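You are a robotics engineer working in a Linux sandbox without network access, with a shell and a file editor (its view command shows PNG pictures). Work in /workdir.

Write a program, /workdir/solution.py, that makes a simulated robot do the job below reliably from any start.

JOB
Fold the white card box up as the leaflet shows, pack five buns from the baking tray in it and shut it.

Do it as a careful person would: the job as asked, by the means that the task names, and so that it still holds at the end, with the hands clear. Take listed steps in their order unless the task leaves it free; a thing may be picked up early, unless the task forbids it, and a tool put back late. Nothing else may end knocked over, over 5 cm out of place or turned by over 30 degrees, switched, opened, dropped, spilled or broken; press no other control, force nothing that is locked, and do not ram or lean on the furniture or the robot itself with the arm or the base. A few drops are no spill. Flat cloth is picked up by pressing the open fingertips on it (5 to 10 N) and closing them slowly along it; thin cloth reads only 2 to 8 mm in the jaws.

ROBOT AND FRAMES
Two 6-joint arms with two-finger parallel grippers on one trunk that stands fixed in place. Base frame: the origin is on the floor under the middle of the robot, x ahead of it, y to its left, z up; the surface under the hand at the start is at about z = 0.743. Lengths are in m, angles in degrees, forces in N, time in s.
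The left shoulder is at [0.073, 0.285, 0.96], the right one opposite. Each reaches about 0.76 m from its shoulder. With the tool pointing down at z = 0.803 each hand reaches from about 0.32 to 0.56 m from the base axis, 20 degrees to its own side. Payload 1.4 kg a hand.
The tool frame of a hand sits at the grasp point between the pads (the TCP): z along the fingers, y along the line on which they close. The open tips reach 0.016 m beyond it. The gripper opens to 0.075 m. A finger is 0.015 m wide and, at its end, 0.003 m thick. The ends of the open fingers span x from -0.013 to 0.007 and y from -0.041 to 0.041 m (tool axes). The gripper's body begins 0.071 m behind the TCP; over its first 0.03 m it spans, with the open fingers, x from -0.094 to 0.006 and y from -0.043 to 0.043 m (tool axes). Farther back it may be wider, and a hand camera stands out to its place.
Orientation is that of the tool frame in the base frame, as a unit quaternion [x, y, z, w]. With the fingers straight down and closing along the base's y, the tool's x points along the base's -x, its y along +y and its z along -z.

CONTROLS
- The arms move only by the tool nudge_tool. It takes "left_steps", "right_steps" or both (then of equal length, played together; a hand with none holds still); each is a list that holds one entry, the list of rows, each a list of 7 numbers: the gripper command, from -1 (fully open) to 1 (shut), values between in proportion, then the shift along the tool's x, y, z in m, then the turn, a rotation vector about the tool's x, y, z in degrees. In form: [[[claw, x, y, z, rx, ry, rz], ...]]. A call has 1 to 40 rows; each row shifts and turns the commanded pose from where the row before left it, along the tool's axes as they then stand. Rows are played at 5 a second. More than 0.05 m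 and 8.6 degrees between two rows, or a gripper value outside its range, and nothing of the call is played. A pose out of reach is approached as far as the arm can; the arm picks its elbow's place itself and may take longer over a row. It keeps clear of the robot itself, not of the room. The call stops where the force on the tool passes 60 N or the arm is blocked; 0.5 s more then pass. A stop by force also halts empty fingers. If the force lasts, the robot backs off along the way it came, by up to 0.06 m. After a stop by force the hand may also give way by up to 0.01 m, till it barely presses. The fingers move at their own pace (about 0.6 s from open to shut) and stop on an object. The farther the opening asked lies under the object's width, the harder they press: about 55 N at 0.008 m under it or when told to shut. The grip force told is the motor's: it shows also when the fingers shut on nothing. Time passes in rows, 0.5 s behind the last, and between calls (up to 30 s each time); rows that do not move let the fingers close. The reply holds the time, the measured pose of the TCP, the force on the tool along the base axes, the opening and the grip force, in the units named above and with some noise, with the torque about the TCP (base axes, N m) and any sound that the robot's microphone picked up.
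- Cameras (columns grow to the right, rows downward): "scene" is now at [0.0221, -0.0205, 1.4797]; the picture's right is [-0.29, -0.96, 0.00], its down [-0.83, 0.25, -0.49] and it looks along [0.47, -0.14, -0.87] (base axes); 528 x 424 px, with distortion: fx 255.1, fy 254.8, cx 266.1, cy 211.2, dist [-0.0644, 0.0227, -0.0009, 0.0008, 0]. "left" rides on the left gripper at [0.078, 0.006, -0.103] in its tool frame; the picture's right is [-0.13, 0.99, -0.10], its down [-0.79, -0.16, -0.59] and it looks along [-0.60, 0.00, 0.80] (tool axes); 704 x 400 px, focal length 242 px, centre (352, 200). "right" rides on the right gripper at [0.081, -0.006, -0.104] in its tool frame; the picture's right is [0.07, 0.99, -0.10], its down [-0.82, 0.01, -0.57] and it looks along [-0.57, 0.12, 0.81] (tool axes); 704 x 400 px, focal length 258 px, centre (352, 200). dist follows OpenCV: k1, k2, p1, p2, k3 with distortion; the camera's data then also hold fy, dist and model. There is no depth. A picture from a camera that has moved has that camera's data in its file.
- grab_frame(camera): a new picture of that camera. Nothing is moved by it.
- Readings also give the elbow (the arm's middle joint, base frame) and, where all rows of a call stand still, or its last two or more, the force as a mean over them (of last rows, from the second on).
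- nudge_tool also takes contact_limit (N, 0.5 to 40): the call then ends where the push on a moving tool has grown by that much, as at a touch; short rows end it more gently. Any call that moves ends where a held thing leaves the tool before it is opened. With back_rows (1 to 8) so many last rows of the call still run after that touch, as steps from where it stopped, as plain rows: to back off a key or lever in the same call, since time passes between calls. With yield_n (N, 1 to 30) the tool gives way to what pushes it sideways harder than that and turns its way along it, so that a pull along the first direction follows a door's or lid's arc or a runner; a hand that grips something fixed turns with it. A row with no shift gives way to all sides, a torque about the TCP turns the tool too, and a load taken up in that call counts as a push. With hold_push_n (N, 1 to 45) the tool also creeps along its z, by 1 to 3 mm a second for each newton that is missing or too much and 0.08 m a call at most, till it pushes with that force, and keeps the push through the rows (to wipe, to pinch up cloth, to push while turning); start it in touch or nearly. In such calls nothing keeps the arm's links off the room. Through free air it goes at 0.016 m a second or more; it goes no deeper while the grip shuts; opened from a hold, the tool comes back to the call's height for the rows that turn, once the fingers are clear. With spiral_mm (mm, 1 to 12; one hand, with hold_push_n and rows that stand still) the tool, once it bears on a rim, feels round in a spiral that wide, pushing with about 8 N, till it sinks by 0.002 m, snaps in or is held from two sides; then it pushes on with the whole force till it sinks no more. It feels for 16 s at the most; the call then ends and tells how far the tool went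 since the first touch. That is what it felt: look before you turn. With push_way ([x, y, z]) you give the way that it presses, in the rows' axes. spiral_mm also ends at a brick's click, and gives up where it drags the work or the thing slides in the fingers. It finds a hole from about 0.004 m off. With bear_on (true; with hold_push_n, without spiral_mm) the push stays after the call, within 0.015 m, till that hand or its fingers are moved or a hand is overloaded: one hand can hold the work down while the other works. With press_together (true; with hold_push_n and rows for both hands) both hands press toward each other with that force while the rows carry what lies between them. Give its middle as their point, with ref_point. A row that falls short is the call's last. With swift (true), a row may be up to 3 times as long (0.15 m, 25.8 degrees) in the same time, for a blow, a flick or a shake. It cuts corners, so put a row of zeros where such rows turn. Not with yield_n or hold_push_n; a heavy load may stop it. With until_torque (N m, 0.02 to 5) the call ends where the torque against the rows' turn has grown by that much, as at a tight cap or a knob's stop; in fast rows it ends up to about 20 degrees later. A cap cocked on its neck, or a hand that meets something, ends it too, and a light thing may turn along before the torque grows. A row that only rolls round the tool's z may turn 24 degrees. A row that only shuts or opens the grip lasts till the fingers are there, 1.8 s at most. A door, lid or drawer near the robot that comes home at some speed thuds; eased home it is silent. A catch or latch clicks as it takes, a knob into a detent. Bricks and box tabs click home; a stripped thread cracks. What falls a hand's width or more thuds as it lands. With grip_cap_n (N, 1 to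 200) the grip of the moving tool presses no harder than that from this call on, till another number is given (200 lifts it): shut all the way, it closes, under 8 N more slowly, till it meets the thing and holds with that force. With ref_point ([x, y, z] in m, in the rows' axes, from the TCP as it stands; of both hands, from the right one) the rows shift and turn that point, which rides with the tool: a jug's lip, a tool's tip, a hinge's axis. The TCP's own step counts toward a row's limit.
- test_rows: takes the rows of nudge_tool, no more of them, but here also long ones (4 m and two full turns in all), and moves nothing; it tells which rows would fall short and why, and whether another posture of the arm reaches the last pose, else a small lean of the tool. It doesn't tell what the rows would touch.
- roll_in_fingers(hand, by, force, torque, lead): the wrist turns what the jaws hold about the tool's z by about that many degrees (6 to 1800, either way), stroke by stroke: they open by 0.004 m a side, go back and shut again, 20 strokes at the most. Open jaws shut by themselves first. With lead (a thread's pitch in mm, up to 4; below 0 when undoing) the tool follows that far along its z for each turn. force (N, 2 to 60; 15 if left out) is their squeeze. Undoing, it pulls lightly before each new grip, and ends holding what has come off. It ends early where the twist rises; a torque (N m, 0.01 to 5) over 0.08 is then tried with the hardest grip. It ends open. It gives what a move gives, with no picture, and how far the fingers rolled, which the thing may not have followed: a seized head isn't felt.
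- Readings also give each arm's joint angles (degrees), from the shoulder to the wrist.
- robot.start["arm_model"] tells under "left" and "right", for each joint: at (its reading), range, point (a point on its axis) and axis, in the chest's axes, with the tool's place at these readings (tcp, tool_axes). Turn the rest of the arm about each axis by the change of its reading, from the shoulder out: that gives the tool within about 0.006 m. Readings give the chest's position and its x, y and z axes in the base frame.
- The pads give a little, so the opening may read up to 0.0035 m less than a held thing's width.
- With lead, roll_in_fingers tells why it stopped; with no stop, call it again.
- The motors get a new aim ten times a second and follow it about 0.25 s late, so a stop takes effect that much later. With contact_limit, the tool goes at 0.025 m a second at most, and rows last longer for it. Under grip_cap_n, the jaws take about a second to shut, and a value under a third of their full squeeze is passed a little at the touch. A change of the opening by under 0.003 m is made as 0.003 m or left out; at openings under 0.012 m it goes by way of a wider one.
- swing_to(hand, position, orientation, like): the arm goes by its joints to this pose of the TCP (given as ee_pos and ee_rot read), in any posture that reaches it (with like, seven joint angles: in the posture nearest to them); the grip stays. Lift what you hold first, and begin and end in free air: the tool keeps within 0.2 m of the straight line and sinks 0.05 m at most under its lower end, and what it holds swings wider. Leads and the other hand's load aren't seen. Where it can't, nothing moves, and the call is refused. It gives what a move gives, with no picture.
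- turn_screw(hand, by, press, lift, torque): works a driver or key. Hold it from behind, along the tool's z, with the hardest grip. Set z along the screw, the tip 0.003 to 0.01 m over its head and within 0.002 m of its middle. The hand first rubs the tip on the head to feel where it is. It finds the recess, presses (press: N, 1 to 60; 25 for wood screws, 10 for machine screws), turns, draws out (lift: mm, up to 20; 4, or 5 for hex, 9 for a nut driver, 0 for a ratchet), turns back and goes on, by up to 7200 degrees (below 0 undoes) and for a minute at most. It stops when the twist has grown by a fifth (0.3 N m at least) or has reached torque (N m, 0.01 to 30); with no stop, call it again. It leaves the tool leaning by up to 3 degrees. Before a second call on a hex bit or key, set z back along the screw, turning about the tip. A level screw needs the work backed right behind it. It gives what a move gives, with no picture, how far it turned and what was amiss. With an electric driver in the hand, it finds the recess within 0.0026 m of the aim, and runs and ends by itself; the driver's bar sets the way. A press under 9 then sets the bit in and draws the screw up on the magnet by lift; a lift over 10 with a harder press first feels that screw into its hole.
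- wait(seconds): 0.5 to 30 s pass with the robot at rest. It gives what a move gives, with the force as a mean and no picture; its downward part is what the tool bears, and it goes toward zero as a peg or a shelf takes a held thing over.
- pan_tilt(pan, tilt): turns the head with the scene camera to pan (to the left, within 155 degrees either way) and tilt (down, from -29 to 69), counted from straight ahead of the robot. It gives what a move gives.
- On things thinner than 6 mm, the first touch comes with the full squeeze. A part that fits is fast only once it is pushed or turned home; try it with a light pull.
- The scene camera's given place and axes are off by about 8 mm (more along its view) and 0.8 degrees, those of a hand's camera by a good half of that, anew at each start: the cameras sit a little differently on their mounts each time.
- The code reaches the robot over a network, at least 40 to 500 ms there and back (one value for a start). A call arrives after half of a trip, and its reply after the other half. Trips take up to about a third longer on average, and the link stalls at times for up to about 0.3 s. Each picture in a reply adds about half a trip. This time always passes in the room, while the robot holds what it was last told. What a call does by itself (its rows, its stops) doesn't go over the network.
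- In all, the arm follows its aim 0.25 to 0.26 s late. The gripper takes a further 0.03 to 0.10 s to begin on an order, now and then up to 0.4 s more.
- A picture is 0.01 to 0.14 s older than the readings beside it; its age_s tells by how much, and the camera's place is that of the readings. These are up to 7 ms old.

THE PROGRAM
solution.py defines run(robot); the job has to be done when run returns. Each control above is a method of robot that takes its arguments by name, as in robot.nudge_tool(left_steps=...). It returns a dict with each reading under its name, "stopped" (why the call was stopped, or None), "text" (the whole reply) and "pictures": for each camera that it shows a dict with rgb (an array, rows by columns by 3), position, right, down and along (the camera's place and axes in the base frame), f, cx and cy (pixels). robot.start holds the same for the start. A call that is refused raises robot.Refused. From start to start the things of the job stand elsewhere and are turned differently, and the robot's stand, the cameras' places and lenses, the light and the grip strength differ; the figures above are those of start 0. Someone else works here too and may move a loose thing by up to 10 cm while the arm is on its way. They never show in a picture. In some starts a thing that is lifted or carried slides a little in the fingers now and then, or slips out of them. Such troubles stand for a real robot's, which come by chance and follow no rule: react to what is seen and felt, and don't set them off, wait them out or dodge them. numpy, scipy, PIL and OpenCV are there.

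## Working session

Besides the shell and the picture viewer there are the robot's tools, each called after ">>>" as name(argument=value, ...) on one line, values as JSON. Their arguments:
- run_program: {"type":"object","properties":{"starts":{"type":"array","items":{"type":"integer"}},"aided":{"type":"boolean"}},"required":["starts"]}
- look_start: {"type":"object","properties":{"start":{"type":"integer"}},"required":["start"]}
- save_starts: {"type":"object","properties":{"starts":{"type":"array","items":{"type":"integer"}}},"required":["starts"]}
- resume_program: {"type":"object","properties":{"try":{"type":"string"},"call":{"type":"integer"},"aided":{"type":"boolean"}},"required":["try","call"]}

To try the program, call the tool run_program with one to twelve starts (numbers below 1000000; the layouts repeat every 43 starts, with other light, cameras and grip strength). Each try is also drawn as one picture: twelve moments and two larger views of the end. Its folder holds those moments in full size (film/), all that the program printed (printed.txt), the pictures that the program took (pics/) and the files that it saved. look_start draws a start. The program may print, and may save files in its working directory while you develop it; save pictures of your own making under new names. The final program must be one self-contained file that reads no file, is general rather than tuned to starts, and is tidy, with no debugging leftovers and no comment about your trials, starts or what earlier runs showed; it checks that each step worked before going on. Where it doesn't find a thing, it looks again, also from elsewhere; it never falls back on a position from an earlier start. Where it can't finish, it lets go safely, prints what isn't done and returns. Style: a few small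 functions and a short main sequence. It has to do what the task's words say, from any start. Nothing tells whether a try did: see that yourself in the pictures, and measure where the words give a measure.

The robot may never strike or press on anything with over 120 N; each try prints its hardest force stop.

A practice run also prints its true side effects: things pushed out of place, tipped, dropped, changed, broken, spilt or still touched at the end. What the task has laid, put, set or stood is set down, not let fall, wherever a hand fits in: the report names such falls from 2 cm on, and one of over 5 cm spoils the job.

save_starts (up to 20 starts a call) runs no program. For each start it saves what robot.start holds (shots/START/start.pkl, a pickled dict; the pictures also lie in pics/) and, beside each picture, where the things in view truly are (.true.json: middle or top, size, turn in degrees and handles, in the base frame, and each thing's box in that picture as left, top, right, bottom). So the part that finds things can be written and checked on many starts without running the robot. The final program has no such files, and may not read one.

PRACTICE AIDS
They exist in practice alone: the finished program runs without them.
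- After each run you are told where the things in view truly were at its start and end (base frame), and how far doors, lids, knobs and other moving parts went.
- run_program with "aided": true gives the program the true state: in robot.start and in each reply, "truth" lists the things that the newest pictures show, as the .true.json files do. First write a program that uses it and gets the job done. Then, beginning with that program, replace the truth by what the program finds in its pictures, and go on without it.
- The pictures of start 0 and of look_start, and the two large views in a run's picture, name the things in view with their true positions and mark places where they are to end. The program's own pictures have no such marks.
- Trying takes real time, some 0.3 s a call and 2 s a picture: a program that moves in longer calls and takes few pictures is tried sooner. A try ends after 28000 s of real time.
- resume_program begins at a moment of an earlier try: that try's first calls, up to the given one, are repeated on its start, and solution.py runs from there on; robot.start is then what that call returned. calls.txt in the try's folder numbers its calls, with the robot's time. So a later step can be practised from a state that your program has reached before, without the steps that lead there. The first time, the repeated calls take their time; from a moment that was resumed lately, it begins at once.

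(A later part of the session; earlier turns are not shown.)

```bash
cd /workdir && cat see.py
```

```text
# ---------------------------------------------------------------- seeing

FINGER = [(x, y, z) for z, xs, ys in ((-3, (-9, 8), (35, 43)), (35, (-9, 36), (35, 56)), (90, (-14, 80), (35, 76))) for x in xs for y in ys]
GRIPPER = [FINGER, np.multiply(FINGER, [1, -1, 1]), [(x, y, z) for x in (-14, 95) for y in (-76, 76) for z in (80, 125)]]
HELD = [(x, y, z) for x in (-22, 22) for y in (-38, 38) for z in (-3, 35)]
TABLE = 742
PLAY = (0.15, 0.2, 0.25, 0.4, 0.5, 0.3)  # degrees by which the joints' offsets change from pose to pose
SLACK = np.array([0.5, 0.4, 0.6, 3, 3, 3])  # and how large they may be
SLOTS = [[(x, -92.4), (x + 35.5, -92.4), (x + 35.5, -88.3), (x, -88.3)] for x in (-68.5, 33)]


def unit(vectors):
    return vectors / (norm(vectors, axis=-1, keepdims=True) + 1e-9)


def pick(image, pixels):
    return cv2.remap(image, np.float32(pixels), None, cv2.INTER_LINEAR)


def marks_on(name):
    """Points on a panel's edges as rows of x, y, the edge's direction, and whether it is a crease."""
    hinges = [(x, y, -sin(heading), cos(heading)) for parent, (x, y, heading), _ in PANELS.values() if parent == name]
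    rows = []
    for loop in [PANELS[name][2]] + ([slot[::-1] for slot in SLOTS] if name == "base" else []):
        for a, b in zip(np.array(loop, float), np.roll(loop, -1, axis=0)):
            way = (b - a) / norm(b - a)
            for point in a + np.arange(3, norm(b - a) - 2, 4)[:, None] * way:
                if all(abs((point[0] - x) * dx + (point[1] - y) * dy) > 0.01 for x, y, dx, dy in hinges):
                    rows.append([*point, *way, name != "base" and point[1] == 0])
    return np.array(rows)


MARKS = {name: marks_on(name) for name in PANELS}


def edges_of(box, eye, names=PANELS):
    """The marks on the faces that look at the eye: places, directions (card on the left), and crease flags."""
    parts = []
    for name in names:
        frame, marks = box.panel(name), MARKS[name]
        face = np.sign(frame[:3, Z] @ (eye - frame[:3, 3]))
        parts.append(np.c_[frame[:3, 3] + marks[:, :2] @ frame[:3, :2].T + 1.5 * face * frame[:3, Z],
                           face * marks[:, 2:4] @ frame[:3, :2].T, marks[:, 4] * (1 if abs(box.angles[name]) < 12 and name not in ("wall top", "inner wall") else 2)])
    parts = np.concatenate(parts)
    return parts[:, :3], parts[:, 3:6], parts[:, 6]


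def first_hit(box, eye, points):
    """How far behind (+) or before (-) each point its line of sight first meets the box, in mm."""
    nearest = np.full(len(points), np.inf)
    for name, (_, _, outline) in PANELS.items():
        to_panel = inv(box.panel(name))
        start, rays = carry(to_panel, eye), (points - eye) @ to_panel[:3, :3].T
        part = (1.5 * np.sign(start[Z]) - start[Z]) / (rays[:, Z] + 1e-9)
        hull = cv2.convexHull(np.float32(outline))[:, 0]
        normals = (np.roll(hull, -1, axis=0) - hull) @ [[0, -1], [1, 0]]
        within = ((start + part[:, None] * rays)[:, :2] @ normals.T < (hull * normals).sum(1)).all(1) & (part > 0)
        nearest[within] = np.minimum(nearest, part)[within]
    return (nearest - 1) * norm(points - eye, axis=1)


class View:
    def __init__(self, picture, arm=None):
        self.arm, self.rgb, self.play = arm, np.asarray(picture["rgb"]), np.zeros(6)
        self.soft = cv2.GaussianBlur(np.float32(self.rgb), (0, 0), 0.9) + 15
        self.hazy = cv2.GaussianBlur(self.soft.mean(2), (0, 0), 1.4)
        self.lens = np.array([[picture["f"], 0, picture["cx"] - 0.5], [0, picture.get("fy", picture["f"]), picture["cy"] - 0.5], [0, 0, 1]])
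        self.dist = np.array(picture.get("dist", [0] * 5), float)
        self.mount = shift(*np.multiply(1000, picture["position"]))
        self.mount[:3, :3] = Rotation.from_matrix(np.transpose([picture[axis] for axis in ("right", "down", "along")])).as_matrix()
        self.clear = np.ones(self.rgb.shape[:2], np.float32)
        if arm:
            self.mount, self.q = arm.bracket @ inv(arm.reading()) @ arm.drift @ self.mount, arm.joints(arm.reading())
            for part in GRIPPER + [HELD] * (arm.width == 0):
                self.hide(self.pixels(part, self.mount))
            other = carry(arm.other.pose(), np.concatenate([[(0, 0, 0), (45, -40, 220), (45, 40, 220)], GRIPPER[2]]))
            if carry(inv(self.camera()), other)[:, Z].min() > -40:
                self.hide(self.pixels(other))

    def hide(self, pixels):
        cv2.fillConvexPoly(self.clear, cv2.convexHull(np.int32(pixels)), 0)

    def camera(self):
        return self.arm.forward(self.q + self.arm.usual + self.play) @ self.mount if self.arm else self.mount

    def pixels(self, points, camera=None):
        seen = carry(inv(self.camera() if camera is None else camera), points)
        x, y = np.clip(seen[:, :2] / np.maximum(seen[:, 2:], 1), -4, 4).T
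        (k1, k2, p1, p2, k3), r2 = self.dist, x * x + y * y
        gain = 1 + r2 * (k1 + r2 * (k2 + r2 * k3)) + 2 * p1 * y + 2 * p2 * x
        return np.c_[x * gain + p2 * r2, y * gain + p1 * r2, np.ones(len(x))] @ self.lens[:2].T

    def on_level(self, pixels, z):
        camera = self.camera()
        flat = cv2.undistortPoints(np.float64(pixels).reshape(-1, 1, 2), self.lens, self.dist)[:, 0]
        rays = np.c_[flat, np.ones(len(flat))] @ camera[:3, :3].T
        return camera[:3, 3] + rays * (z - camera[Z, 3]) / rays[:, 2:]

    def marks(self, box, names=PANELS, camera=None):
        """Each mark's pixel, outward direction, kind (0 edge on card, 1 crease, 2 none, 3 outline), and whether it is in sight."""
        camera = self.camera() if camera is None else camera
        eye = camera[:3, 3]
        points, ways, kinds = edges_of(box, eye, names)
        pixels = self.pixels(points, camera)
        across = unit((self.pixels(points + ways, camera) - pixels) @ [[0, 1], [-1, 0]])
        kinds[(kinds != 1) & np.isinf(first_hit(box, eye, points + 6 * unit(np.cross(ways, eye - points))))] = 3
        return pixels, across, np.int32(kinds), (first_hit(box, eye, points) > -4) & (kinds != 2) & (pick(self.clear, pixels[None])[0] > 0.99)

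    def cardness(self, box):
        """How near each pixel comes to the colour that the box has in this picture."""
        spots = np.concatenate([carry(box.panel(name), np.pad(0.6 * marks[:, :2] + 0.4 * marks[:, :2].mean(0), ((0, 0), (0, 1)))) for name, marks in MARKS.items()])
        spots = self.pixels(spots)[None]
        colours = np.r_[pick(self.soft, spots)[pick(self.clear, spots) > 0.99], [[200, 200, 200]]]
        shade = np.log(self.soft / np.float32(np.median(colours[colours.min(1) >= np.median(colours.min(1))], axis=0)))
        dimming = shade.mean(2)
        return np.exp(-16 * ((shade - dimming[..., None]) ** 2).sum(2)) * np.clip(5 * (dimming + 1.1), 0, 1)

    def profiles(self, box, steps, names=PANELS):
        """Across each mark in sight, how much the picture looks like that edge at each step (pixels)."""
        pixels, across, kinds, in_sight = self.marks(box, names)
        sample = lambda image, off: pick(image, pixels[:, None] + across[:, None] * (steps + off)[:, None])
        grooved, outermost = kinds[:, None] == 1, kinds[:, None] == 3
        strength = np.where(grooved, sample(self.hazy, 5) + sample(self.hazy, -5) - 2 * sample(self.hazy, 0), norm(sample(self.soft, 1) - sample(self.soft, -1), axis=-1))
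        peaks = (strength > np.roll(strength, 1, axis=1)) & (strength >= np.roll(strength, -1, axis=1)) & (abs(steps) < steps[-1])
        peaks &= in_sight[:, None] & (sample(self.clear, -4) * sample(self.clear, 4) > 0.99)
        likely = np.where(grooved, sample(self.card, 0), sample(self.card, -3) * (1 - 0.7 * outermost * sample(self.card, 3)))
        return pixels, across, in_sight, peaks * likely * strength / (sample(self.hazy, 0) + 1)


def slopes_of(view, box, place, state, names):
    """How each mark's pixel moves with each number of the state."""
    eye, moves = view.camera()[:3, 3], []
    for nudge in np.eye(len(state) + 1)[:, :-1]:
        place(state + 0.01 * nudge)
        moves.append(view.pixels(edges_of(box, eye, names)[0]))
    return 100 * (np.array(moves[:-1]) - moves[-1])


def fit_roughly(view, box, place, state, names):
    """Search widely for the state that has card inside the box's outline and none outside."""
    dice, spread = np.random.default_rng(0), 2.0
    for blur in (14, 10, 7, 5, 4, 3):
        place(state)
        pixels, across, kinds, in_sight = view.marks(box, names)
        used = np.flatnonzero(in_sight & (kinds == 3))[::2]
        if len(used) < 10:
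            break
        tries = spread * dice.normal(size=(3000, len(state))) * dice.random((3000, 1)) ** 0.5
        spots = pixels[used] + np.tensordot(tries, slopes_of(view, box, place, state, names)[:, used], 1)
        card, reach = cv2.GaussianBlur(view.card, (0, 0), blur / 1.5), blur * across[used]
        scores = ((pick(card, spots - reach) - pick(card, spots + reach)) * pick(view.clear, spots + reach)).sum(1) - 0.3 * ((state + tries) ** 2).sum(1)
        state, spread = state + tries[scores.argmax()], 0.65 * spread
    return state


def fit(views, box, place, state, names):
    """Refine the state till the box's edges lie on those in the views. Returns the share of them that were found."""
    for slack in (0.5, 0.3, 0.15, 0.05, 0, 0):
        rows, errors, count, steps = [], [], 0, np.linspace(-1, 1, 61) * (4 + 30 * slack)
        for view in views:
            place(state)
            _, across, in_sight, likeness = view.profiles(box, steps, names)
            slopes = (slopes_of(view, box, place, state, names) * across).sum(2).T
            likeness = likeness * np.exp(-(steps / (2 * slack * norm(slopes, axis=1, keepdims=True) + 3)) ** 4)
            found = likeness.max(1) > 0.07 + 0.15 * slack
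            rows.append(slopes[found])
            errors.append(steps[likeness.argmax(1)][found])
            count += in_sight.sum()
        rows, errors, change = np.concatenate(rows), np.concatenate(errors), 0 * state
        for scale in np.geomspace(1 + 15 * slack, 0.7 + 3 * slack, 8):
            weights = 0.25 / (scale ** 2 + (errors - rows @ change) ** 2)
            change = np.linalg.solve(rows.T * weights @ rows + np.eye(len(state)), rows.T * weights @ errors - state)
        state = state + change
    place(state)
    return (abs(errors - rows @ change) < 1.5).sum() / max(count, 60)


def true_up_bracket(arm, views):
    """Shift the hand camera so that the open fingertips lie where it sees them, dark in all the views."""
    tips, view, seen = np.array([[-5.2, -39, 0], [-5.2, 39, 0]]), views[0], []
    brightest = np.max([view.rgb for view in views], axis=(0, 3))
    for tip, behind in zip(view.pixels(tips, view.mount), view.pixels(tips + [3, 0, 10], view.mount)):
        ahead = (tip - behind) / norm(tip - behind)
        patch = cv2.resize(cv2.getRectSubPix(brightest, (71, 71), tuple(tip)), None, fx=4, fy=4, interpolation=cv2.INTER_CUBIC)
        dark = np.uint8(patch < np.percentile(patch, [8, 55]).mean())
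        blobs = cv2.connectedComponents(cv2.morphologyEx(dark, cv2.MORPH_OPEN, cv2.getStructuringElement(cv2.MORPH_ELLIPSE, (15, 15))))[1]
        finger = (np.argwhere(blobs == 1 + np.bincount(blobs[-1], minlength=2)[1:].argmax())[:, ::-1] + 0.5) / 4 - 35.5 + tip
        reach = finger @ ahead
        end = finger[reach > reach.max() - 2].mean(0)
        seen.append(end + ahead * (reach.max() - end @ ahead))
    move = shift(*least_squares(lambda by: (view.pixels(tips, shift(*by) @ view.mount) - seen).ravel(), np.zeros(3)).x)
    arm.bracket = move @ arm.bracket
    for view in views:
        view.mount = move @ view.mount


def glance(arm):
    arm.view = View(arm.robot.grab_frame(camera=arm.side)["pictures"][arm.side], arm)
    return arm.view


def views_from(arm, spots):
    """A view from each of the spots for which the arm has room."""
    for spot in spots:
        with suppress(Failed):
            arm.travel(spot, spot[Z, 3]).to().go()
            arm.correct(0)
            yield glance(arm)


def match(views, box, moved, rise=0, slack=(0,) * 6, turned=3, loose=(), names=PANELS):
    """Fit the box's pose, the angles of the loose creases and the arm's joint offsets to the views.
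    `moved`, `rise`, `turned` and `slack` tell how far off the box's place, height and heading and the offsets may be."""
    arm, pose, angles = views[0].arm, box.pose, dict(box.angles)
    usual, plays = arm.usual if arm else 0, np.concatenate([view.play / PLAY for view in views])
    doubt = np.r_[moved, moved, rise, min(moved / 3, turned), slack, PLAY * len(views), [4] * len(loose)]

    def place(state):
        numbers = state * doubt
        box.pose = pose @ shift(*numbers[:3]) @ turn(Z, numbers[3])
        box.angles.update({name: angles[name] + more for name, more in zip(loose, numbers[10 + len(plays):])})
        if arm:
            arm.usual = usual + numbers[4:10]
            for view, play in zip(views, numbers[10:10 + len(plays)].reshape(-1, 6)):
                view.play = play

    state = np.r_[np.zeros(10), plays, np.zeros(len(loose))]
    for view in views:
        view.card = view.cardness(box)
    if moved > 3 and len(views) == 1:
        state = fit_roughly(views[0], box, place, state, names)
    return fit(views, box, place, state, names)


def support(views, box, name, angle, expected):
    """How well the views, and what is expected, bear out that a crease stands at this angle."""
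    box.angles[name], total = angle, -min(2, ((angle - expected) / 20) ** 2)
    cut = np.concatenate([MARKS[part][:, 4] for part in carried_by(name)]) == 0
    for view in views:
        _, _, in_sight, likeness = view.profiles(box, np.linspace(-2.5, 2.5, 11), carried_by(name))
        total += (np.minimum(likeness.max(1), 0.2) - 0.06)[in_sight & cut].sum()
    return total


def locate(view, box, loose=()):
    """Find the box in a view by its steady panels, near where it was or else farther off."""
    before, steady = box.pose, [name for name in PANELS if not any(name in carried_by(other) for other in loose)]
    for moved in (6, 20, 45):
        view.share = match([view], box, moved, names=steady)
        if view.share > 0.48 + moved / 300:
            return True
        box.pose, view.play = before, np.zeros(6)
    return False


def read_angles(views, box):
    loose, box.loose = box.loose, {}
    for name, before in loose.items():
        expected = box.angles[name]
        angles = [angle for angle in range(-2, 102, 2) if min(before - 2, expected - 18) <= angle <= expected + 18]
        box.angles[name] = max(angles, key=lambda angle: support(views, box, name, angle, expected))
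    return match(views, box, 2, loose=loose)


def viewpoints(arm, box):
    """Poses near the hand's own from which it sees the box, and how the loose creases stand; the best first, and well apart."""
    def worth(pose):
        camera = pose @ arm.view.mount
        pixels, across, kinds, in_sight = arm.view.marks(box, camera=camera)
        ways = edges_of(box, camera[:3, 3])[1][in_sight & (kinds == 3), :2]
        worth = math.log(1 + np.linalg.eigvalsh(ways.T @ ways)[0]) - norm((pose - arm.aim)[:3, 3]) / 250
        for name, more in itertools.product(box.loose, (-16, 16)):
            box.angles[name] += more
            moves = ((arm.view.pixels(edges_of(box, camera[:3, 3])[0], camera) - pixels) * across).sum(1)
            box.angles[name] -= more
            worth += 0.6 * math.log(4 + (np.minimum(moves ** 2, 144) * np.where(kinds == 3, 1, 0.3))[in_sight].sum())
        return worth

    raised = raised_to(box.level(95), arm.aim)
    poses = [shift(x, y) @ raised for x in (-120, -60, 0, 60) for y in (-140, -70, 0, 70, 140)]
    apart = lambda pose: norm((pose - arm.other.aim)[:2, 3])
    poses = [pose for pose in poses if apart(pose) >= min(220, apart(raised))]
    poses = sorted((pose for pose in poses if arm.ease([pose]) > 3 and 240 < pose[X, 3] < max(500, raised[X, 3] + 1)), key=worth)
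    while poses:
        yield poses[-1]
        poses = [pose for pose in poses if abs(pose - poses[-1])[:2, 3].min() > 1]


def look(arm, box):
    """Bring the box's pose up to date and, from two places, the angles of the loose creases."""
    views = []
    for view in views_from(arm, viewpoints(arm, box)):
        if locate(view, box, box.loose):
            views.append(view)
        if len(views) > bool(box.loose):
            share = read_angles(views, box)
            arm.correct(view.play / 2)
            return share
    raise Failed("the box is not to be seen")


def approach(arm, box, pose, level=80, width=OPEN, grip=200):
    """Go to a pose close to the box, follow if that has moved, and take out what is left of the errors."""
    spot = inv(box.pose) @ pose
    for _ in range(3):
        arm.travel(box.pose @ spot, box.level(level), width).to().go(grip)
        before = box.pose
        if locate(glance(arm), box):
            arm.correct(arm.view.play)
        if box.is_at(before, 12):
            return arm.view.share
    raise Failed("the box does not stay in its place")


def from_above(view, z, pitch=4):
    """The picture laid onto a level, and the place of each of its pixels."""
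    places = np.stack(np.meshgrid(np.arange(0, 900, pitch), np.arange(-640, 880, pitch), [z], indexing="ij"), -1)[:, :, 0]
    pixels = np.float32(view.pixels(places.reshape(-1, 3))).reshape(*places.shape[:2], 2)
    return cv2.remap(view.rgb, pixels, None, cv2.INTER_LINEAR), places


def find_blank(view, box):
    """Search the table for the flat box's outline, white on its inner side."""
    image, places = from_above(view, TABLE)
    white = np.minimum(np.float32(image.min(2)) / (image.max(2) + np.float32(40)), 0.62)
    slopes, guesses = np.gradient(cv2.GaussianBlur(white, (0, 0), 1.2)), []
    slopes /= norm(slopes, axis=0) + 0.01
    for heading in range(-60, 61, 3):
        blank, shape = Box(turn(Z, heading)), np.zeros((201, 201), np.float32)
        for name in PANELS:
            cv2.fillPoly(shape, [np.int32(blank.corners(name)[:, 1::-1] / 4 + 100.5)], 1)
        scores = sum(cv2.filter2D(slope, -1, outline) for slope, outline in zip(slopes, np.gradient(shape)))
        guesses.append((scores.max(), heading, *places[np.unravel_index(scores.argmax(), scores.shape)]))
    _, heading, *place = max(guesses)
    box.pose = shift(*place) @ turn(Z, heading)
    return match([view], box, 3, 3)


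def calibrate(arm, box, spots, turned):
    """Learn the arm's joint offsets, and the box's pose by that arm, from several views."""
    views, arm.usual = [], np.zeros(6)
    for spot in spots:
        arm.travel(arm.over(shift(*box.pose[:3, 3]) @ spot, 0), box.level(110)).to().go()
        views.append(glance(arm))
    true_up_bracket(arm, views)
    for count, view in enumerate(views, 1):
        match([view], box, 20 / count, 8 / count, SLACK / count, turned)
        share = match(views[:count], box, 15, 6, SLACK, turned)
    arm.correct(0)
    return share


class Table:
    """What the head camera tells of the table: how far it reaches and where it is bare."""

    def __init__(self, robot):
        robot.pan_tilt(pan=8, tilt=58)
        self.robot, self.drift = robot, np.eye(4)

    def view(self):
        view = View(self.robot.grab_frame(camera="scene")["pictures"]["scene"])
        view.mount = self.drift @ view.mount
        return view

    def angle(self, box, name):
        view = self.view()
        locate(view, box, [name])
        read_angles([view], box)
        return box.angles[name]

    def chart(self, view, box):
        """Note how deep each place lies in other things, and how far beyond the edge."""
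        image, places = from_above(view, box.level(0))
        self.origin, tint = places[0, 0], np.log(cv2.GaussianBlur(np.float32(image), (0, 0), 1) + 50)
        tint -= 0.85 * tint.mean(2, keepdims=True)
        under = np.zeros(image.shape[:2], np.uint8)
        for name in PANELS:
            cv2.fillPoly(under, [np.int32((box.corners(name) - self.origin)[:, 1::-1] / 4)], 1)
        away = distance_transform_edt(1 - under, 4)
        wood = np.median(tint[(away > 8) & (away < 50) & (places[..., X] > box.pose[X, 3] - 40)], axis=0)
        contrast = norm(np.median(tint[away == 0], axis=0) - wood)
        even = norm(np.concatenate(np.gradient(tint, axis=(0, 1)), 2), axis=2) < 0.12 * contrast
        unlike = norm(tint - wood, axis=2) / contrast
        parts, _ = label(binary_opening(even & (unlike < 0.8), iterations=2))
        bare = np.isin(parts, 1 + np.flatnonzero(np.bincount(parts[(away < 40) & (unlike < 0.3)])[1:] > 150))
        top = cv2.fillConvexPoly(0 * under, cv2.convexHull(np.argwhere(bare)[:, ::-1]), 1)
        things = binary_opening((top > 0) & ~bare & (away > 10), iterations=6)
        self.beyond = np.float32(distance_transform_edt(1 - top, 4))
        self.within = np.float32(np.maximum(0, 16 - distance_transform_edt(~things, 4)) + distance_transform_edt(things, 4))

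    def station(self, box, x, y, heading, swing, footing, reach=700):
        """The pose nearest to this one, turned by `swing` at most, in which the box is clear of other things,
        on the table for `footing` mm to each side, and within `reach` of the right shoulder."""
        whole = carry(inv(box.pose), edges_of(box, box.pose[:3, 3])[0])
        low, feet = whole[whole[:, Z] < 45], np.array([(x, y, 0) for x in (-footing, footing) for y in (-100, 200)])

        def pose(off):
            return shift(x + off[0], y + off[1], box.level(0)) @ turn(Z, heading + off[2])

        def cost(off):
            on = lambda chart, points: pick(chart, (carry(inv(self.drift) @ pose(off), points) - self.origin)[None, :, 1::-1] / 4).max()
            overhang = 0.4 * on(self.beyond, feet) + 0.6 * on(self.beyond, feet.clip(-97, (97, 200, 0)))
            return norm(np.divide(off, (30, 40, 6))) ** 2 + on(self.within, low) + overhang + max(0, norm(pose(off)[:2, 3] - (60, -300)) - reach)

        return pose(min(itertools.product(range(-60, 91, 6), range(-80, 81, 8), range(-swing, swing + 1, 3)), key=cost))
```

```bash
cd /workdir && cat dev.py mk.py x8.py bt.py gr.py nt.sh ed.py
```

```text
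import pickle, base64, traceback, sys, zlib
np.set_printoptions(precision=1, suppress=True, linewidth=170)
RESUME, RESUMES = None, []
G = {}
SHORT = {"left side": "Ls", "right side": "Rs", "left front ear": "LF", "right front ear": "RF", "left back ear": "LB", "right back ear": "RB", "front wall": "fw", "wall top": "wt", "inner wall": "iw", "back wall": "bw", "lid": "lid", "left lid wing": "Lw", "right lid wing": "Rw", "lid flap": "fl"}
LONG = {v: k for k, v in SHORT.items()}
TRUE = {}


def note(*a):
    with open("notes.txt", "a") as f:
        print(*a, file=f)


def take_truth(r):
    for t in r.get("truth", []):
        if t["name"].startswith("white card box"):
            TRUE[t["name"][15:]] = t
    TRUE["buns"] = [np.multiply(1000, t["centre"]) for t in r.get("truth", []) if t["name"] == "bun"]
    TRUE["now"] = {t["name"][15:] for t in r.get("truth", [])}


def true_box():
    c = np.array(TRUE[""]["centre"]) * 1000
    a = TRUE[""]["yaw"]
    piv = {"front wall": -90, "back wall": 90, "left side": 180, "right side": 0}
    ds = [np.angle(complex(*(np.array(TRUE[k]["pivot"]) * 1000 - c)[:2]) * np.exp(-1j * np.radians(a + v))) for k, v in piv.items() if k in TRUE["now"]]
    box = Box(shift(*c) @ turn(Z, a + np.degrees(np.mean(ds + [0]))))
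    for k in SHORT:
        if k in TRUE:
            box.angles[k] = TRUE[k]["now"]
    return box


def truth_text():
    if "" not in TRUE:
        return ""
    t = TRUE[""]
    out = f"box {' '.join(str(round(v * 1000)) for v in t['centre'])} {t['yaw']:.0f}" + (f" tilt {t['tilt']}" if t["tilt"] else "")
    return out + "".join(f" {s}{'' if k in TRUE['now'] else '?'}{TRUE[k]['now']:.0f}" for k, s in SHORT.items() if k in TRUE and abs(TRUE[k]["now"]) > 1.5)


class Spy:
    def __init__(self, robot):
        self.real, self.start, self.Refused, self.log = robot, dict(robot.start), robot.Refused, []
        self.n0, self.told = 0, []
        if RESUME:
            self.start = dict(RESUME["start"], **robot.start)
            TRUE.update(RESUME["true"])
            self.n0 = RESUME["n"]
        self.last = self.start
        take_truth(robot.start)

    def state(self):
        out = {k: {n: v for n, v in o.__dict__.items() if n not in ("robot", "queue", "reply", "view", "other")} for k, o in G.items()}
        return pickle.dumps(dict(out, n=self.n0 + len(self.log), true=TRUE, start={k: v for k, v in dict(self.start, **self.last).items() if k not in ("pictures", "truth")}))

    def __getattr__(self, name):
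        def call(**kw):
            r = getattr(self.real, name)(**kw)
            if name == "test_rows":
                if "every row is in reach" not in r["text"]:
                    note("   TEST", r["text"][:260].replace("\n", " "))
                self.log.append(dict(self.last, call=name, pictures={}))
                self.log[-1]["state"] = self.state()
                return r
            take_truth(r) if "truth" in r else 0
            self.log.append(dict(r, call=name))
            words = [self.n0 + len(self.log), name[:4]]
            if "left_ee_pos" in r:
                self.last = r
            else:
                self.log[-1] = dict(self.last, **self.log[-1])
            for side in ("left", "right"):
                if side + "_steps" in kw and name == "nudge_tool" and side in G:
                    a = G[side]
                    a.reply = r
                    B = G["box"].pose
                    p, g = inv(B) @ a.pose(), inv(B) @ a.aim
                    words[1:] = [f"{r['t']:.0f}s", side[0], np.round(p[:3, 3]).astype(int), "err", np.round(np.r_[(p - g)[:3, 3], twist(p @ inv(g))[3:]]).astype(int), f"w {a.opening():.1f}/{a.width:.0f}"] + ([f"F{np.round(r[side + '_force']).astype(int)} g{r[side + '_grasp_force']:.0f}"] if norm(r[side + "_force"]) > 6 else [])
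            extra = [l for l in r.get("text", "").split("\n") if not l.startswith(("t:", "left_", "right_", "chest", "head", "left joints", "right joints"))]
            if name != "grab_frame":
                now = truth_text().split()
                note(*words, "|", *now[1:5] * (now[:5] != self.told[:5]), *[w for w in now[5:] if w not in self.told and "?" not in w], *extra)
                self.told = [w.replace("?", "") for w in now]
            self.log[-1]["state"] = self.state()
            return r
        return call

    def mark(self, text=""):
        if self.log:
            self.log[-1]["state"] = self.state()
        note("##", text, "call", self.n0 + len(self.log), truth_text())


def run(robot):
    global RESUME
    if RESUMES:
        RESUME = min(RESUMES, key=lambda s: abs(s["start"]["t"] - robot.start["t"]))
    spy = Spy(robot)
    L, R = G["left"], G["right"] = Arm(spy, "left"), Arm(spy, "right")
    G["box"] = Box(np.eye(4))
    L.other, R.other = R, L
    table = Table(spy)
    try:
        if RESUME:
            for k in G:
                G[k].__dict__.update(RESUME[k])
            table.__dict__.update(RESUME["table"])
            for k in ("left", "right"):
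                glance(G[k])
        else:
            park(L), park(R)
        main(L, R, G["box"], table)
    except SystemError:
        pass
    except Exception:
        print(traceback.format_exc()[-600:])
    finally:
        spy.grab_frame(camera="scene")
        robot.pan_tilt(pan=150, tilt=-25)
        pickle.dump(spy.log, open("log.pkl", "wb"))
        pickle.dump({k: v for k, v in table.__dict__.items() if k != "robot"}, open("table.pkl", "wb"))


FIRST, LAST, TROUBLES = 0, 99, []


def main(L, R, box, table):
    for k, step in list(enumerate(STEPS))[FIRST:LAST]:
        ok = attempt(step, L, R, box, table)
        L.robot.mark(f"{k} {step.__name__}")
        if not ok:
            return print("NOT DONE", k)


def let_go(*arms, real=let_go):
    note("!! FAILED", sys.exc_info()[1], [f"{f.name}:{f.lineno}" for f in traceback.extract_tb(sys.exc_info()[2]) if f.name != "g"][1:])
    real(*arms)
    TROUBLES.append(1)
    if len(TROUBLES) > 2 or arms[0].reply["t"] > 3000:
        raise SystemError("enough")


def find_buns(view, box, *a, real=find_buns):
    buns = real(view, box, *a)
    note("    buns", *[np.round(carry(inv(box.pose), b)[:2]).astype(int) for b in buns], "true", *([np.round(carry(inv(true_box().pose), b)).astype(int) for b in TRUE.get("buns", [])] if "" in TRUE else []))
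    return buns


def watched(f):
    def g(arm, box, *a, **k):
        r = f(arm, box, *a, **k)
        if "" in TRUE:
            t = true_box()
            e = twist(inv(t.pose) @ box.pose)
            note("   ", f.__name__, f"{r:.2f}", "pose err", e[[0, 1, 2, 5]], *[f"{SHORT[n]} {box.angles[n]:.0f}/{t.angles[n]:.0f}" for n in SHORT if abs(box.angles[n] - t.angles[n]) > 2.5], "off", arm.offsets - (arm.usual if f.__name__ != "calibrate" else 0))
        else:
            note("   ", f.__name__, f"{r:.2f}", twist(box.pose)[[0, 1, 2, 5]], *[f"{SHORT[n]}{box.angles[n]:.0f}" for n in SHORT if abs(box.angles[n]) > 2.5])
        arm.robot.log[-1]["state"] = arm.robot.state()
        return r
    return g


look, calibrate, approach = watched(look), watched(calibrate), watched(approach)


def stays_down(*a, real=stays_down):
    r = real(*a)
    note("    stays_down", round(r, 2))
    return r


def free_side(*a, real=free_side):
    r = real(*a)
    note("    free_side", round(r, 2))
    return r


def _fail(arm, why, real=Arm.fail):
    note("  ?? fail", arm.side, why, [f.name for f in traceback.extract_stack()][-5:-1])
    real(arm, why)


Arm.fail = _fail


def card_beside(*a, real=card_beside):
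    r = real(*a)
    note("    card_beside", round(r, 2))
    return r
# mk.py [extra.py] [first:last] [RUN CALL]
import sys,pickle,base64,zlib
A=sys.argv[1:]
extra=[a for a in A if a.endswith('.py')];span=[a for a in A if ':' in a];rest=[a for a in A if a not in extra+span]
src=''.join(open(f).read() for f in ['core.py','see.py','fold.py','buns.py','job.py']+(['dev.py']+extra if A!=['final'] else []))
if span: src+='\nFIRST,LAST=%s,%s\n'%tuple(span[0].split(':'))
sts=[]
for r,c in zip(rest[::2],rest[1::2]):
    log=pickle.load(open(f'runs/{r}/log.pkl','rb'))
    st=[s for s in (pickle.loads(l['state']) for l in log) if s['n']==int(c)][0]
    st['table']=pickle.load(open(f'runs/{r}/table.pkl','rb'));sts.append(st)
if sts: src+='\nRESUMES=pickle.loads(zlib.decompress(base64.b64decode(%r)))\n'%base64.b64encode(zlib.compress(pickle.dumps(sts)))
open('solution.py','w').write(src)
compile(src,'s','exec')


LADDER = [(3, 13, 44, .12), (4, 30, 44, .12), (6, 45, 44, .12), (6, 45, 53, .1), (8, 55, 53, .1), (6, 45, 53, .18), (6, 45, 50, .26), (6, 45, 48, .34)]


def trial(arm, box, name, along, way, c, cap, press, inward, dip=2.5):
    inside = 67 - depth(name)

    def hand(tilt, width):
        return stance(box.crease(name) @ shift(along, -inside, 1.5), tilt, width) @ way

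    def move(tilt, width, claw, inward=inward, press=press):
        push = box.crease(name)[:3, :3] @ [0, -inward * press, -press]
        return arm.to(hand(tilt, width), claw, push, (0, -way[Y, Y] * width / 2, 0), rows=3)

    tilt, out = -dip, []
    approach(arm, box, shift(z=25) @ hand(tilt, OPEN))
    arm.to(shift(z=10) @ hand(tilt, OPEN)).to(hand(tilt, OPEN), step=4)
    move(tilt, OPEN, OPEN, inward=0).go()
    result = "OK"
    for tilt, closing, grip in [(-dip, 20, 11), (0, 12 if arm.opening() > 68 else 6, min(cap, 16)), (3, c, cap), (7, c, cap), (11, c, cap)]:
        move(tilt, min(67, arm.opening()), arm.opening() - closing, min(inward, .12) if tilt < 1 else inward).go(grip)
        off = (inv(box.crease(name)) @ (arm.pose() - arm.aim))[Y, 3]
        out.append(f"{arm.opening():.0f}g{arm.reply['left_grasp_force']:.0f}:{TRUE[name]['now']:.0f}({off:.0f})")
        F = arm.reply["left_force"]
        if norm((arm.pose() - arm.aim)[:2, 3]) > 30:
            result = "SKID"
            break
        if arm.opening() - arm.width < 1.2 and arm.reply['left_grasp_force'] < 4:
            result = "lost"
            break
    note("@@", SHORT[name], c, press, inward, result, *out[1:], np.round(F).astype(int))
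    arm.to(width=OPEN, rows=3).to(shift(z=15) @ arm.aim).go()
    return result


def main(L, R, box, table):
    for step in STEPS[:2]:
        attempt(step, L, R, box, table)
    for name, along in ("left side", 30), ("right side", -30), ("left lid wing", 100), ("lid flap", 0):
        for level in LADDER:
            spot = box.crease(name) @ shift(along, -25, 1.5)
            poses = [stance(spot, -5, OPEN), stance(spot, 0, OPEN) @ shift(z=80), stance(spot, 32, OPEN), stance(spot, 32, 20)]
            way = L.handiest(poses, [way @ turn(Y, -5) @ shift(-15) for way in leans(0, 10, -10, 20, -20)], 4)
            try:
                result = trial(L, box, name, along, way, *level)
            except Failed as e:
                note("@@", SHORT[name], level, e)
                result = "SKID"
                L.to(width=OPEN, rows=3).to(shift(z=15) @ L.aim).go()
            if result == "SKID":
                look(L, box)
            if result == "OK":
                break
import sys,re,glob
for p in sys.argv[2:]:
  for d in sorted(glob.glob(f'runs/{p}*')):
    L=open(d+'/notes.txt').read().split('\n');k=0
    for i,l in enumerate(L):
        if l.split()[:1]==['approach']:
            S=[x for x in L[i+1:i+10] if ' err ' in x and '|' in x]
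            if len(S)<9: continue
            out=[]
            for x in S[1:8]:
                w=re.search(r' w ([\d.]+)/(\d+)',x);g=re.search(r' g(\d+)',x);a=re.search(r' (?:Ls|Rs|fl|Lw|Rw|fw|iw)(\d+)',x)
                out.append(f"{w[1]}/{w[2]}g{g[1] if g else ''}:{a[1] if a else ''}")
            t=[int(x.split()[1][:-1]) for x in S];F=re.search(r'F\[(.*?)\]',S[2])
            print(d[5:].replace('start',''),f"{t[7]-t[0]}s F{F[1].split()[2] if F else ''}",*out);k+=1
            if k>=int(sys.argv[1]): break
import sys,re,glob
for p in sys.argv[1:]:
  for d in sorted(glob.glob(f'runs/{p}*')):
    L=open(d+'/notes.txt').read().split('\n');out=[]
    for i,l in enumerate(L):
        if 'free_side' in l and 'err' in L[i+1]:
            e=[int(v) for v in re.search(r'err \[(.*?)\]',L[i+1])[1].split()];w=float(re.search(r' w ([\d.]+)',L[i+1])[1])
            out.append(f"{L[i+1].split()[2]}{w:.0f}({e[0]},{e[1]},{e[2]})"+'SLIP'*any('held thing' in x for x in L[i+1:i+7]))
    if out: print(d[5:],*out)
# nt.sh RUN a b [width]
awk -v a=$2 -v b=$3 '$1 ~ /^[0-9]+$/ {n=$1} n>=a && n<=b' runs/$1/notes.txt | grep -v 'w 7[45]\.[0-9]/75 |$' | sed 's/  */ /g; s/\[ /[/g; s/wt 89[^ ]* iw [^ ]*//; s/ off \[.*//; s/stops so far: [0-9]*//; s/; the commanded.*//' | cut -c1-${4:-190}
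import re
def sub(f,a,b):
    s=open(f).read(); assert s.count(a)==1,(f,s.count(a),a); open(f,'w').write(s.replace(a,b))
def put(f,name,text):
    """replace the def (top level or method) called name"""
    s=open(f).read()
    m=re.search(r'^( *)def '+name+r'\(.*\n(?:\1 +.*\n|\n(?=\n*\1 +\S))*',s,re.M); assert m,name
    open(f,'w').write(s[:m.start()]+text.lstrip('\n')+s[m.end():])
```

```bash
cd /workdir && grep @@ runs/095*/notes.txt | sed 's/runs\/095_//; s/\/notes.txt:@@//' | cut -c1-150
```

```text
start46 Ls 3 44 0.12 lost 66g13:3(8) 65g13:8(7) 65g10:13(6) 62g0:0(2) [-7  2 42]
start46 Ls 4 44 0.12 OK 64g11:4(9) 63g15:8(9) 62g13:13(8) 61g14:17(6) [-7  2 42]
start46 Rs 3 44 0.12 lost 60g15:3(-5) 60g14:8(-4) 60g12:13(-5) 56g0:0(-6) [ 5 -2 27]
start46 Rs 4 44 0.12 lost 59g12:4(-3) 58g14:8(-3) 56g12:13(-2) 51g0:0(-1) [ 7 -1 27]
start46 Rs 6 44 0.12 lost 61g13:3(-6) 57g11:7(-4) 53g10:12(-1) 46g0:0(2) [ 6 -1 24]
start46 Rs 6 53 0.1 lost 62g12:3(-6) 58g12:7(-4) 54g11:12(-2) 47g0:0(0) [ 5 -1 27]
start46 Rs 8 53 0.1 lost 62g14:3(-6) 56g13:7(-4) 47g0:1(-1) [ 5 -1 31]
start46 Rs 6 53 0.18 lost 61g12:4(-5) 57g12:8(-4) 53g9:12(-1) 46g0:0(2) [ 8 -2 25]
start46 Rs 6 50 0.26 lost 61g10:4(-3) 56g10:7(-5) 52g9:12(-0) 45g0:0(2) [10 -2 23]
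start46 Rs 6 48 0.34 lost 63g12:3(-6) 58g12:7(-7) 54g7:11(-2) 47g0:0(-0) [ 8 -2 20]
start46 Lw 3 44 0.12 lost 66g14:3(7) 65g12:8(6) 62g0:1(4) [-6  4 41]
start46 Lw 4 44 0.12 OK 64g13:3(8) 63g16:9(8) 63g14:15(7) 62g10:20(6) [-7  2 41]
start46 fl 3 44 0.12 lost 65g13:4(-6) 65g12:8(-7) 62g0:1(-9) [ 4  6 41]
start46 fl 4 44 0.12 OK 66g13:5(-7) 65g16:10(-7) 65g14:15(-7) 64g10:22(-8) [ 4  8 38]
start48 Ls 3 44 0.12 SKID 65g10:3(4) 64g10:4(-7) 64g12:4(-26) 62g10:1(-54) [-4  1 31]
start48 Ls 4 44 0.12 SKID 65g15:5(9) 65g16:6(-1) 64g11:5(-25) 62g12:2(-55) [-3  1 33]
start48 Ls 6 44 0.12 SKID 64g15:5(9) 63g32:8(4) 61g20:8(-15) 59g23:6(-37) [-3  2 35]
start48 Ls 6 53 0.1 OK 68g16:4(8) 67g32:9(7) 67g30:14(6) 66g28:19(4) [-7  3 42]
start48 Rs (3, 13, 44, 0.12) the left arm can't reach its work
start48 Rs (4, 30, 44, 0.12) the left arm can't reach its work
start48 Rs (6, 45, 44, 0.12) the left arm can't reach its work
start48 Rs (6, 45, 53, 0.1) the left arm can't reach its work
start48 Rs (8, 55, 53, 0.1) the left arm can't reach its work
start48 Rs (6, 45, 53, 0.18) the left arm can't reach its work
start48 Rs (6, 45, 50, 0.26) the left arm can't reach its work
start48 Rs (6, 45, 48, 0.34) the left arm can't reach its work
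start48 Lw 3 44 0.12 OK 66g13:1(2) 66g13:2(-7) 66g13:5(-14) 66g12:7(-27) [-7  1 34]
start48 fl (3, 13, 44, 0.12) the left arm can't reach its work
start48 fl (4, 30, 44, 0.12) the left arm can't reach its work
start48 fl (6, 45, 44, 0.12) the left arm can't reach its work
start48 fl (6, 45, 53, 0.1) the left arm can't reach its work
start48 fl (8, 55, 53, 0.1) the left arm can't reach its work
start48 fl (6, 45, 53, 0.18) the left arm can't reach its work
start48 fl (6, 45, 50, 0.26) the left arm can't reach its work
start48 fl (6, 45, 48, 0.34) the left arm can't reach its work
start52 Ls 3 44 0.12 lost 66g12:3(11) 65g11:7(9) 65g10:12(6) 61g0:0(4) [-4 -2 38]
start52 Ls 4 44 0.12 lost 64g13:4(12) 63g17:8(11) 63g14:13(9) 58g0:0(4) [-7  0 40]
start52 Ls 6 44 0.12 OK 65g14:4(11) 62g14:7(10) 59g14:13(11) 55g14:17(11) [-8  1 40]
start52 Rs 3 44 0.12 lost 62g13:4(-3) 62g12:7(-4) 62g11:13(-5) 58g0:0(-7) [ 6  0 29]
start52 Rs 4 44 0.12 lost 63g13:4(-1) 62g15:8(-3) 62g13:12(-3) 58g0:0(-5) [ 4  0 31]
start52 Rs 6 44 0.12 lost 64g13:4(-2) 60g15:8(-3) 57g14:13(-1) 50g0:0(-2) [ 6  0 29]
start52 Rs 6 53 0.1 lost 64g14:4(-2) 62g15:8(-2) 58g14:13(-1) 51g0:0(0) [ 6  0 30]
start52 Rs 8 53 0.1 lost 65g13:4(-3) 61g15:8(-3) 53g12:12(-1) 44g0:0(2) [ 6 -1 30]
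start52 Rs 6 53 0.18 OK 64g15:4(-3) 60g12:3(-18) 56g9:5(-25) 52g12:10(-24) [ 6 -1 31]
start52 Lw 3 44 0.12 OK 50g12:0(-12) 50g14:3(-10) 50g13:8(-10) 50g11:13(-12) [-8  0 38]
start52 fl 3 44 0.12 lost 65g11:5(-4) 65g14:8(-4) 61g0:0(-7) [ 4  8 38]
start52 fl 4 44 0.12 lost 67g15:4(-5) 66g14:8(-6) 62g0:0(-8) [ 1  7 38]
start52 fl 6 44 0.12 lost 65g14:4(-4) 62g15:7(-3) 55g0:0(-3) [ 2  9 40]
start52 fl 6 53 0.1 OK 66g15:4(-5) 63g19:9(-5) 60g17:14(-4) 57g13:20(-3) [-2  7 44]
start56 Ls 3 44 0.12 SKID 66g13:3(6) 66g12:6(2) 65g8:6(-16) 63g8:3(-46) [-4  0 31]
start56 Ls 4 44 0.12 SKID 66g13:4(5) 66g21:6(-3) 64g10:5(-23) 61g9:3(-51) [-4  0 32]
start56 Ls 6 44 0.12 SKID 66g11:5(10) 65g32:8(7) 62g14:9(-9) 57g7:6(-35) [-6  1 35]
start56 Ls 6 53 0.1 OK 66g13:4(12) 66g32:9(9) 66g29:14(8) 63g16:13(-8) [-8  2 48]
start56 Rs (3, 13, 44, 0.12) the left arm can't reach its work
start56 Rs (4, 30, 44, 0.12) the left arm can't reach its work
start56 Rs (6, 45, 44, 0.12) the left arm can't reach its work
start56 Rs (6, 45, 53, 0.1) the left arm can't reach its work
start56 Rs (8, 55, 53, 0.1) the left arm can't reach its work
start56 Rs (6, 45, 53, 0.18) the left arm can't reach its work
start56 Rs (6, 45, 50, 0.26) the left arm can't reach its work
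start56 Rs (6, 45, 48, 0.34) the left arm can't reach its work
start56 Lw 3 44 0.12 SKID 66g13:3(8) 66g12:5(-0) 66g11:7(-14) 66g12:8(-30) [-7  1 35]
start56 Lw 4 44 0.12 SKID 68g9:1(3) 68g22:4(-4) 67g18:6(-16) 66g14:6(-32) [-6  2 37]
start56 Lw 6 44 0.12 OK 70g15:3(3) 67g14:4(-2) 64g14:8(-10) 61g19:10(-23) [-6  0 36]
start56 fl (3, 13, 44, 0.12) the left arm can't reach its work
start56 fl (4, 30, 44, 0.12) the left arm can't reach its work
start56 fl (6, 45, 44, 0.12) the left arm can't reach its work
start56 fl (6, 45, 53, 0.1) the left arm can't reach its work
start56 fl (8, 55, 53, 0.1) the left arm can't reach its work
start56 fl (6, 45, 53, 0.18) the left arm can't reach its work
start56 fl (6, 45, 50, 0.26) the left arm can't reach its work
start56 fl (6, 45, 48, 0.34) the left arm can't reach its work
start62 Ls 3 44 0.12 OK 64g15:4(10) 64g15:8(7) 64g13:13(6) 63g16:18(5) [-6  1 37]
start62 Rs 3 44 0.12 OK 64g9:4(-4) 63g8:8(-5) 63g14:13(-5) 63g12:18(-6) [ 7 -1 27]
start62 Lw 3 44 0.12 OK 65g15:3(8) 65g14:7(7) 65g11:14(6) 64g16:20(5) [-7  2 39]
start62 fl 3 44 0.12 OK 64g12:4(-2) 64g16:9(-3) 63g14:15(-4) 63g12:20(-4) [ 3  6 26]
start70 Ls 3 44 0.12 OK 67g14:4(8) 66g13:8(6) 66g11:14(5) 65g13:19(4) [-7 -1 39]
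start70 Rs (3, 13, 44, 0.12) the left arm can't reach its work
```

```bash
cd /workdir && python3 gr.py 094; ls runs | tail -20; python3 - <<'E'
import pickle
s=pickle.load(open('shots/0/start.pkl','rb'))
print(s['arm_model']['left']['range'])
print(s['text'][:1500] if 'text' in s else s.keys())
E
```

```text
094_start43 r42(1,-1,-2)SLIP r41(2,2,-1) l41(-1,0,-1) r42(0,-1,-1) l40(3,2,-1) r38(3,-2,-3)
094_start44 r44(0,0,-1) l44(0,-1,0) r44(0,-1,-2) l40(2,2,0) r43(2,-1,-1) r41(-1,1,-2) r42(1,-1,-2) r44(1,0,-2)
094_start47 r41(2,4,2) l41(-1,1,0) r41(1,1,-1) l40(1,3,0) r40(1,2,-1) r41(2,-1,1) r41(1,0,-1) r41(-1,1,-1)
094_start49 r47(0,1,-1) l47(0,-2,0) r47(0,0,1) l45(1,3,1) r47(1,0,3)SLIP r39(6,0,10) r45(-1,-2,-3) r47(-1,2,1)
094_start57 r44(0,-1,-2) l45(-2,-2,0) r44(-2,-1,0) l46(1,-1,0) l44(0,-1,0) r44(1,0,-2) r45(2,-2,-2) r44(-3,1,1) r37(7,4,11) r41(1,6,10) r44(-1,-1,-1)
094_start71 r37(3,9,11) r39(2,5,11) r47(-2,1,0) l48(-2,-1,1) l46(2,-1,1) r47(-3,0,0) l46(4,1,1) r48(2,-1,-1) r47(-2,-1,-1) r0(13,7,21) r46(7,3,10)SLIP l49(2,-3,6) l48(0,-1,2)SLIP l50(1,1,1) l47(4,0,6)
094_start80 r45(3,0,1) l42(0,-3,2) r40(0,1,0) l44(1,1,2) r42(-2,3,1) r44(3,7,6) r44(0,-4,-1)
092_start9
093_start14
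094_start43
094_start44
094_start46
094_start47
094_start48
094_start49
094_start52
094_start57
094_start63
094_start70
094_start71
094_start80
095_start46
095_start48
095_start52
095_start56
095_start62
095_start70
[[-148.0, 173.0], [-88.0, 118.0], [0.0, 0.0], [2.0, 175.0], [-88.0, 88.0], [2.0, 178.0], [-118.0, 118.0]]
t: 0.0
left_ee_pos: [0.2734, 0.0055, 0.9563]
left_ee_rot: [0.002, 1.0, -0.001, 0.003]
left_force: [-0.3, 0.8, 0.7]
left_ft_torque: [-0.01, -0.01, -0.03]
left_gripper_width: 0.0749
left_grasp_force: 0.0
left_joint angles: [48.9, 26.6, 0.0, 77.0, 76.1, 90.2, 48.8]
left_elbow: [0.1508, 0.1959, 1.1959]
right_ee_pos: [0.3115, -0.3188, 0.9556]
right_ee_rot: [-0.003, 1.0, 0.002, 0.002]
right_force: [0.3, -0.4, 0.0]
right_ft_torque: [0.02, 0.01, 0.01]
right_gripper_width: 0.0749
right_grasp_force: 0.0
right_joint angles: [-3.7, 5.3, 0.0, 104.5, 69.9, 89.8, -4.0]
right_elbow: [0.1042, -0.3028, 1.2231]
chest position: [0.0001, 0.0001, 0.9598]
chest axes: [[1.0, -0.0004, 0.0], [0.0004, 1.0, 0.0], [0.0, 0.0, 1.0]]
head pan, tilt: [-16.7, 60.6]
```

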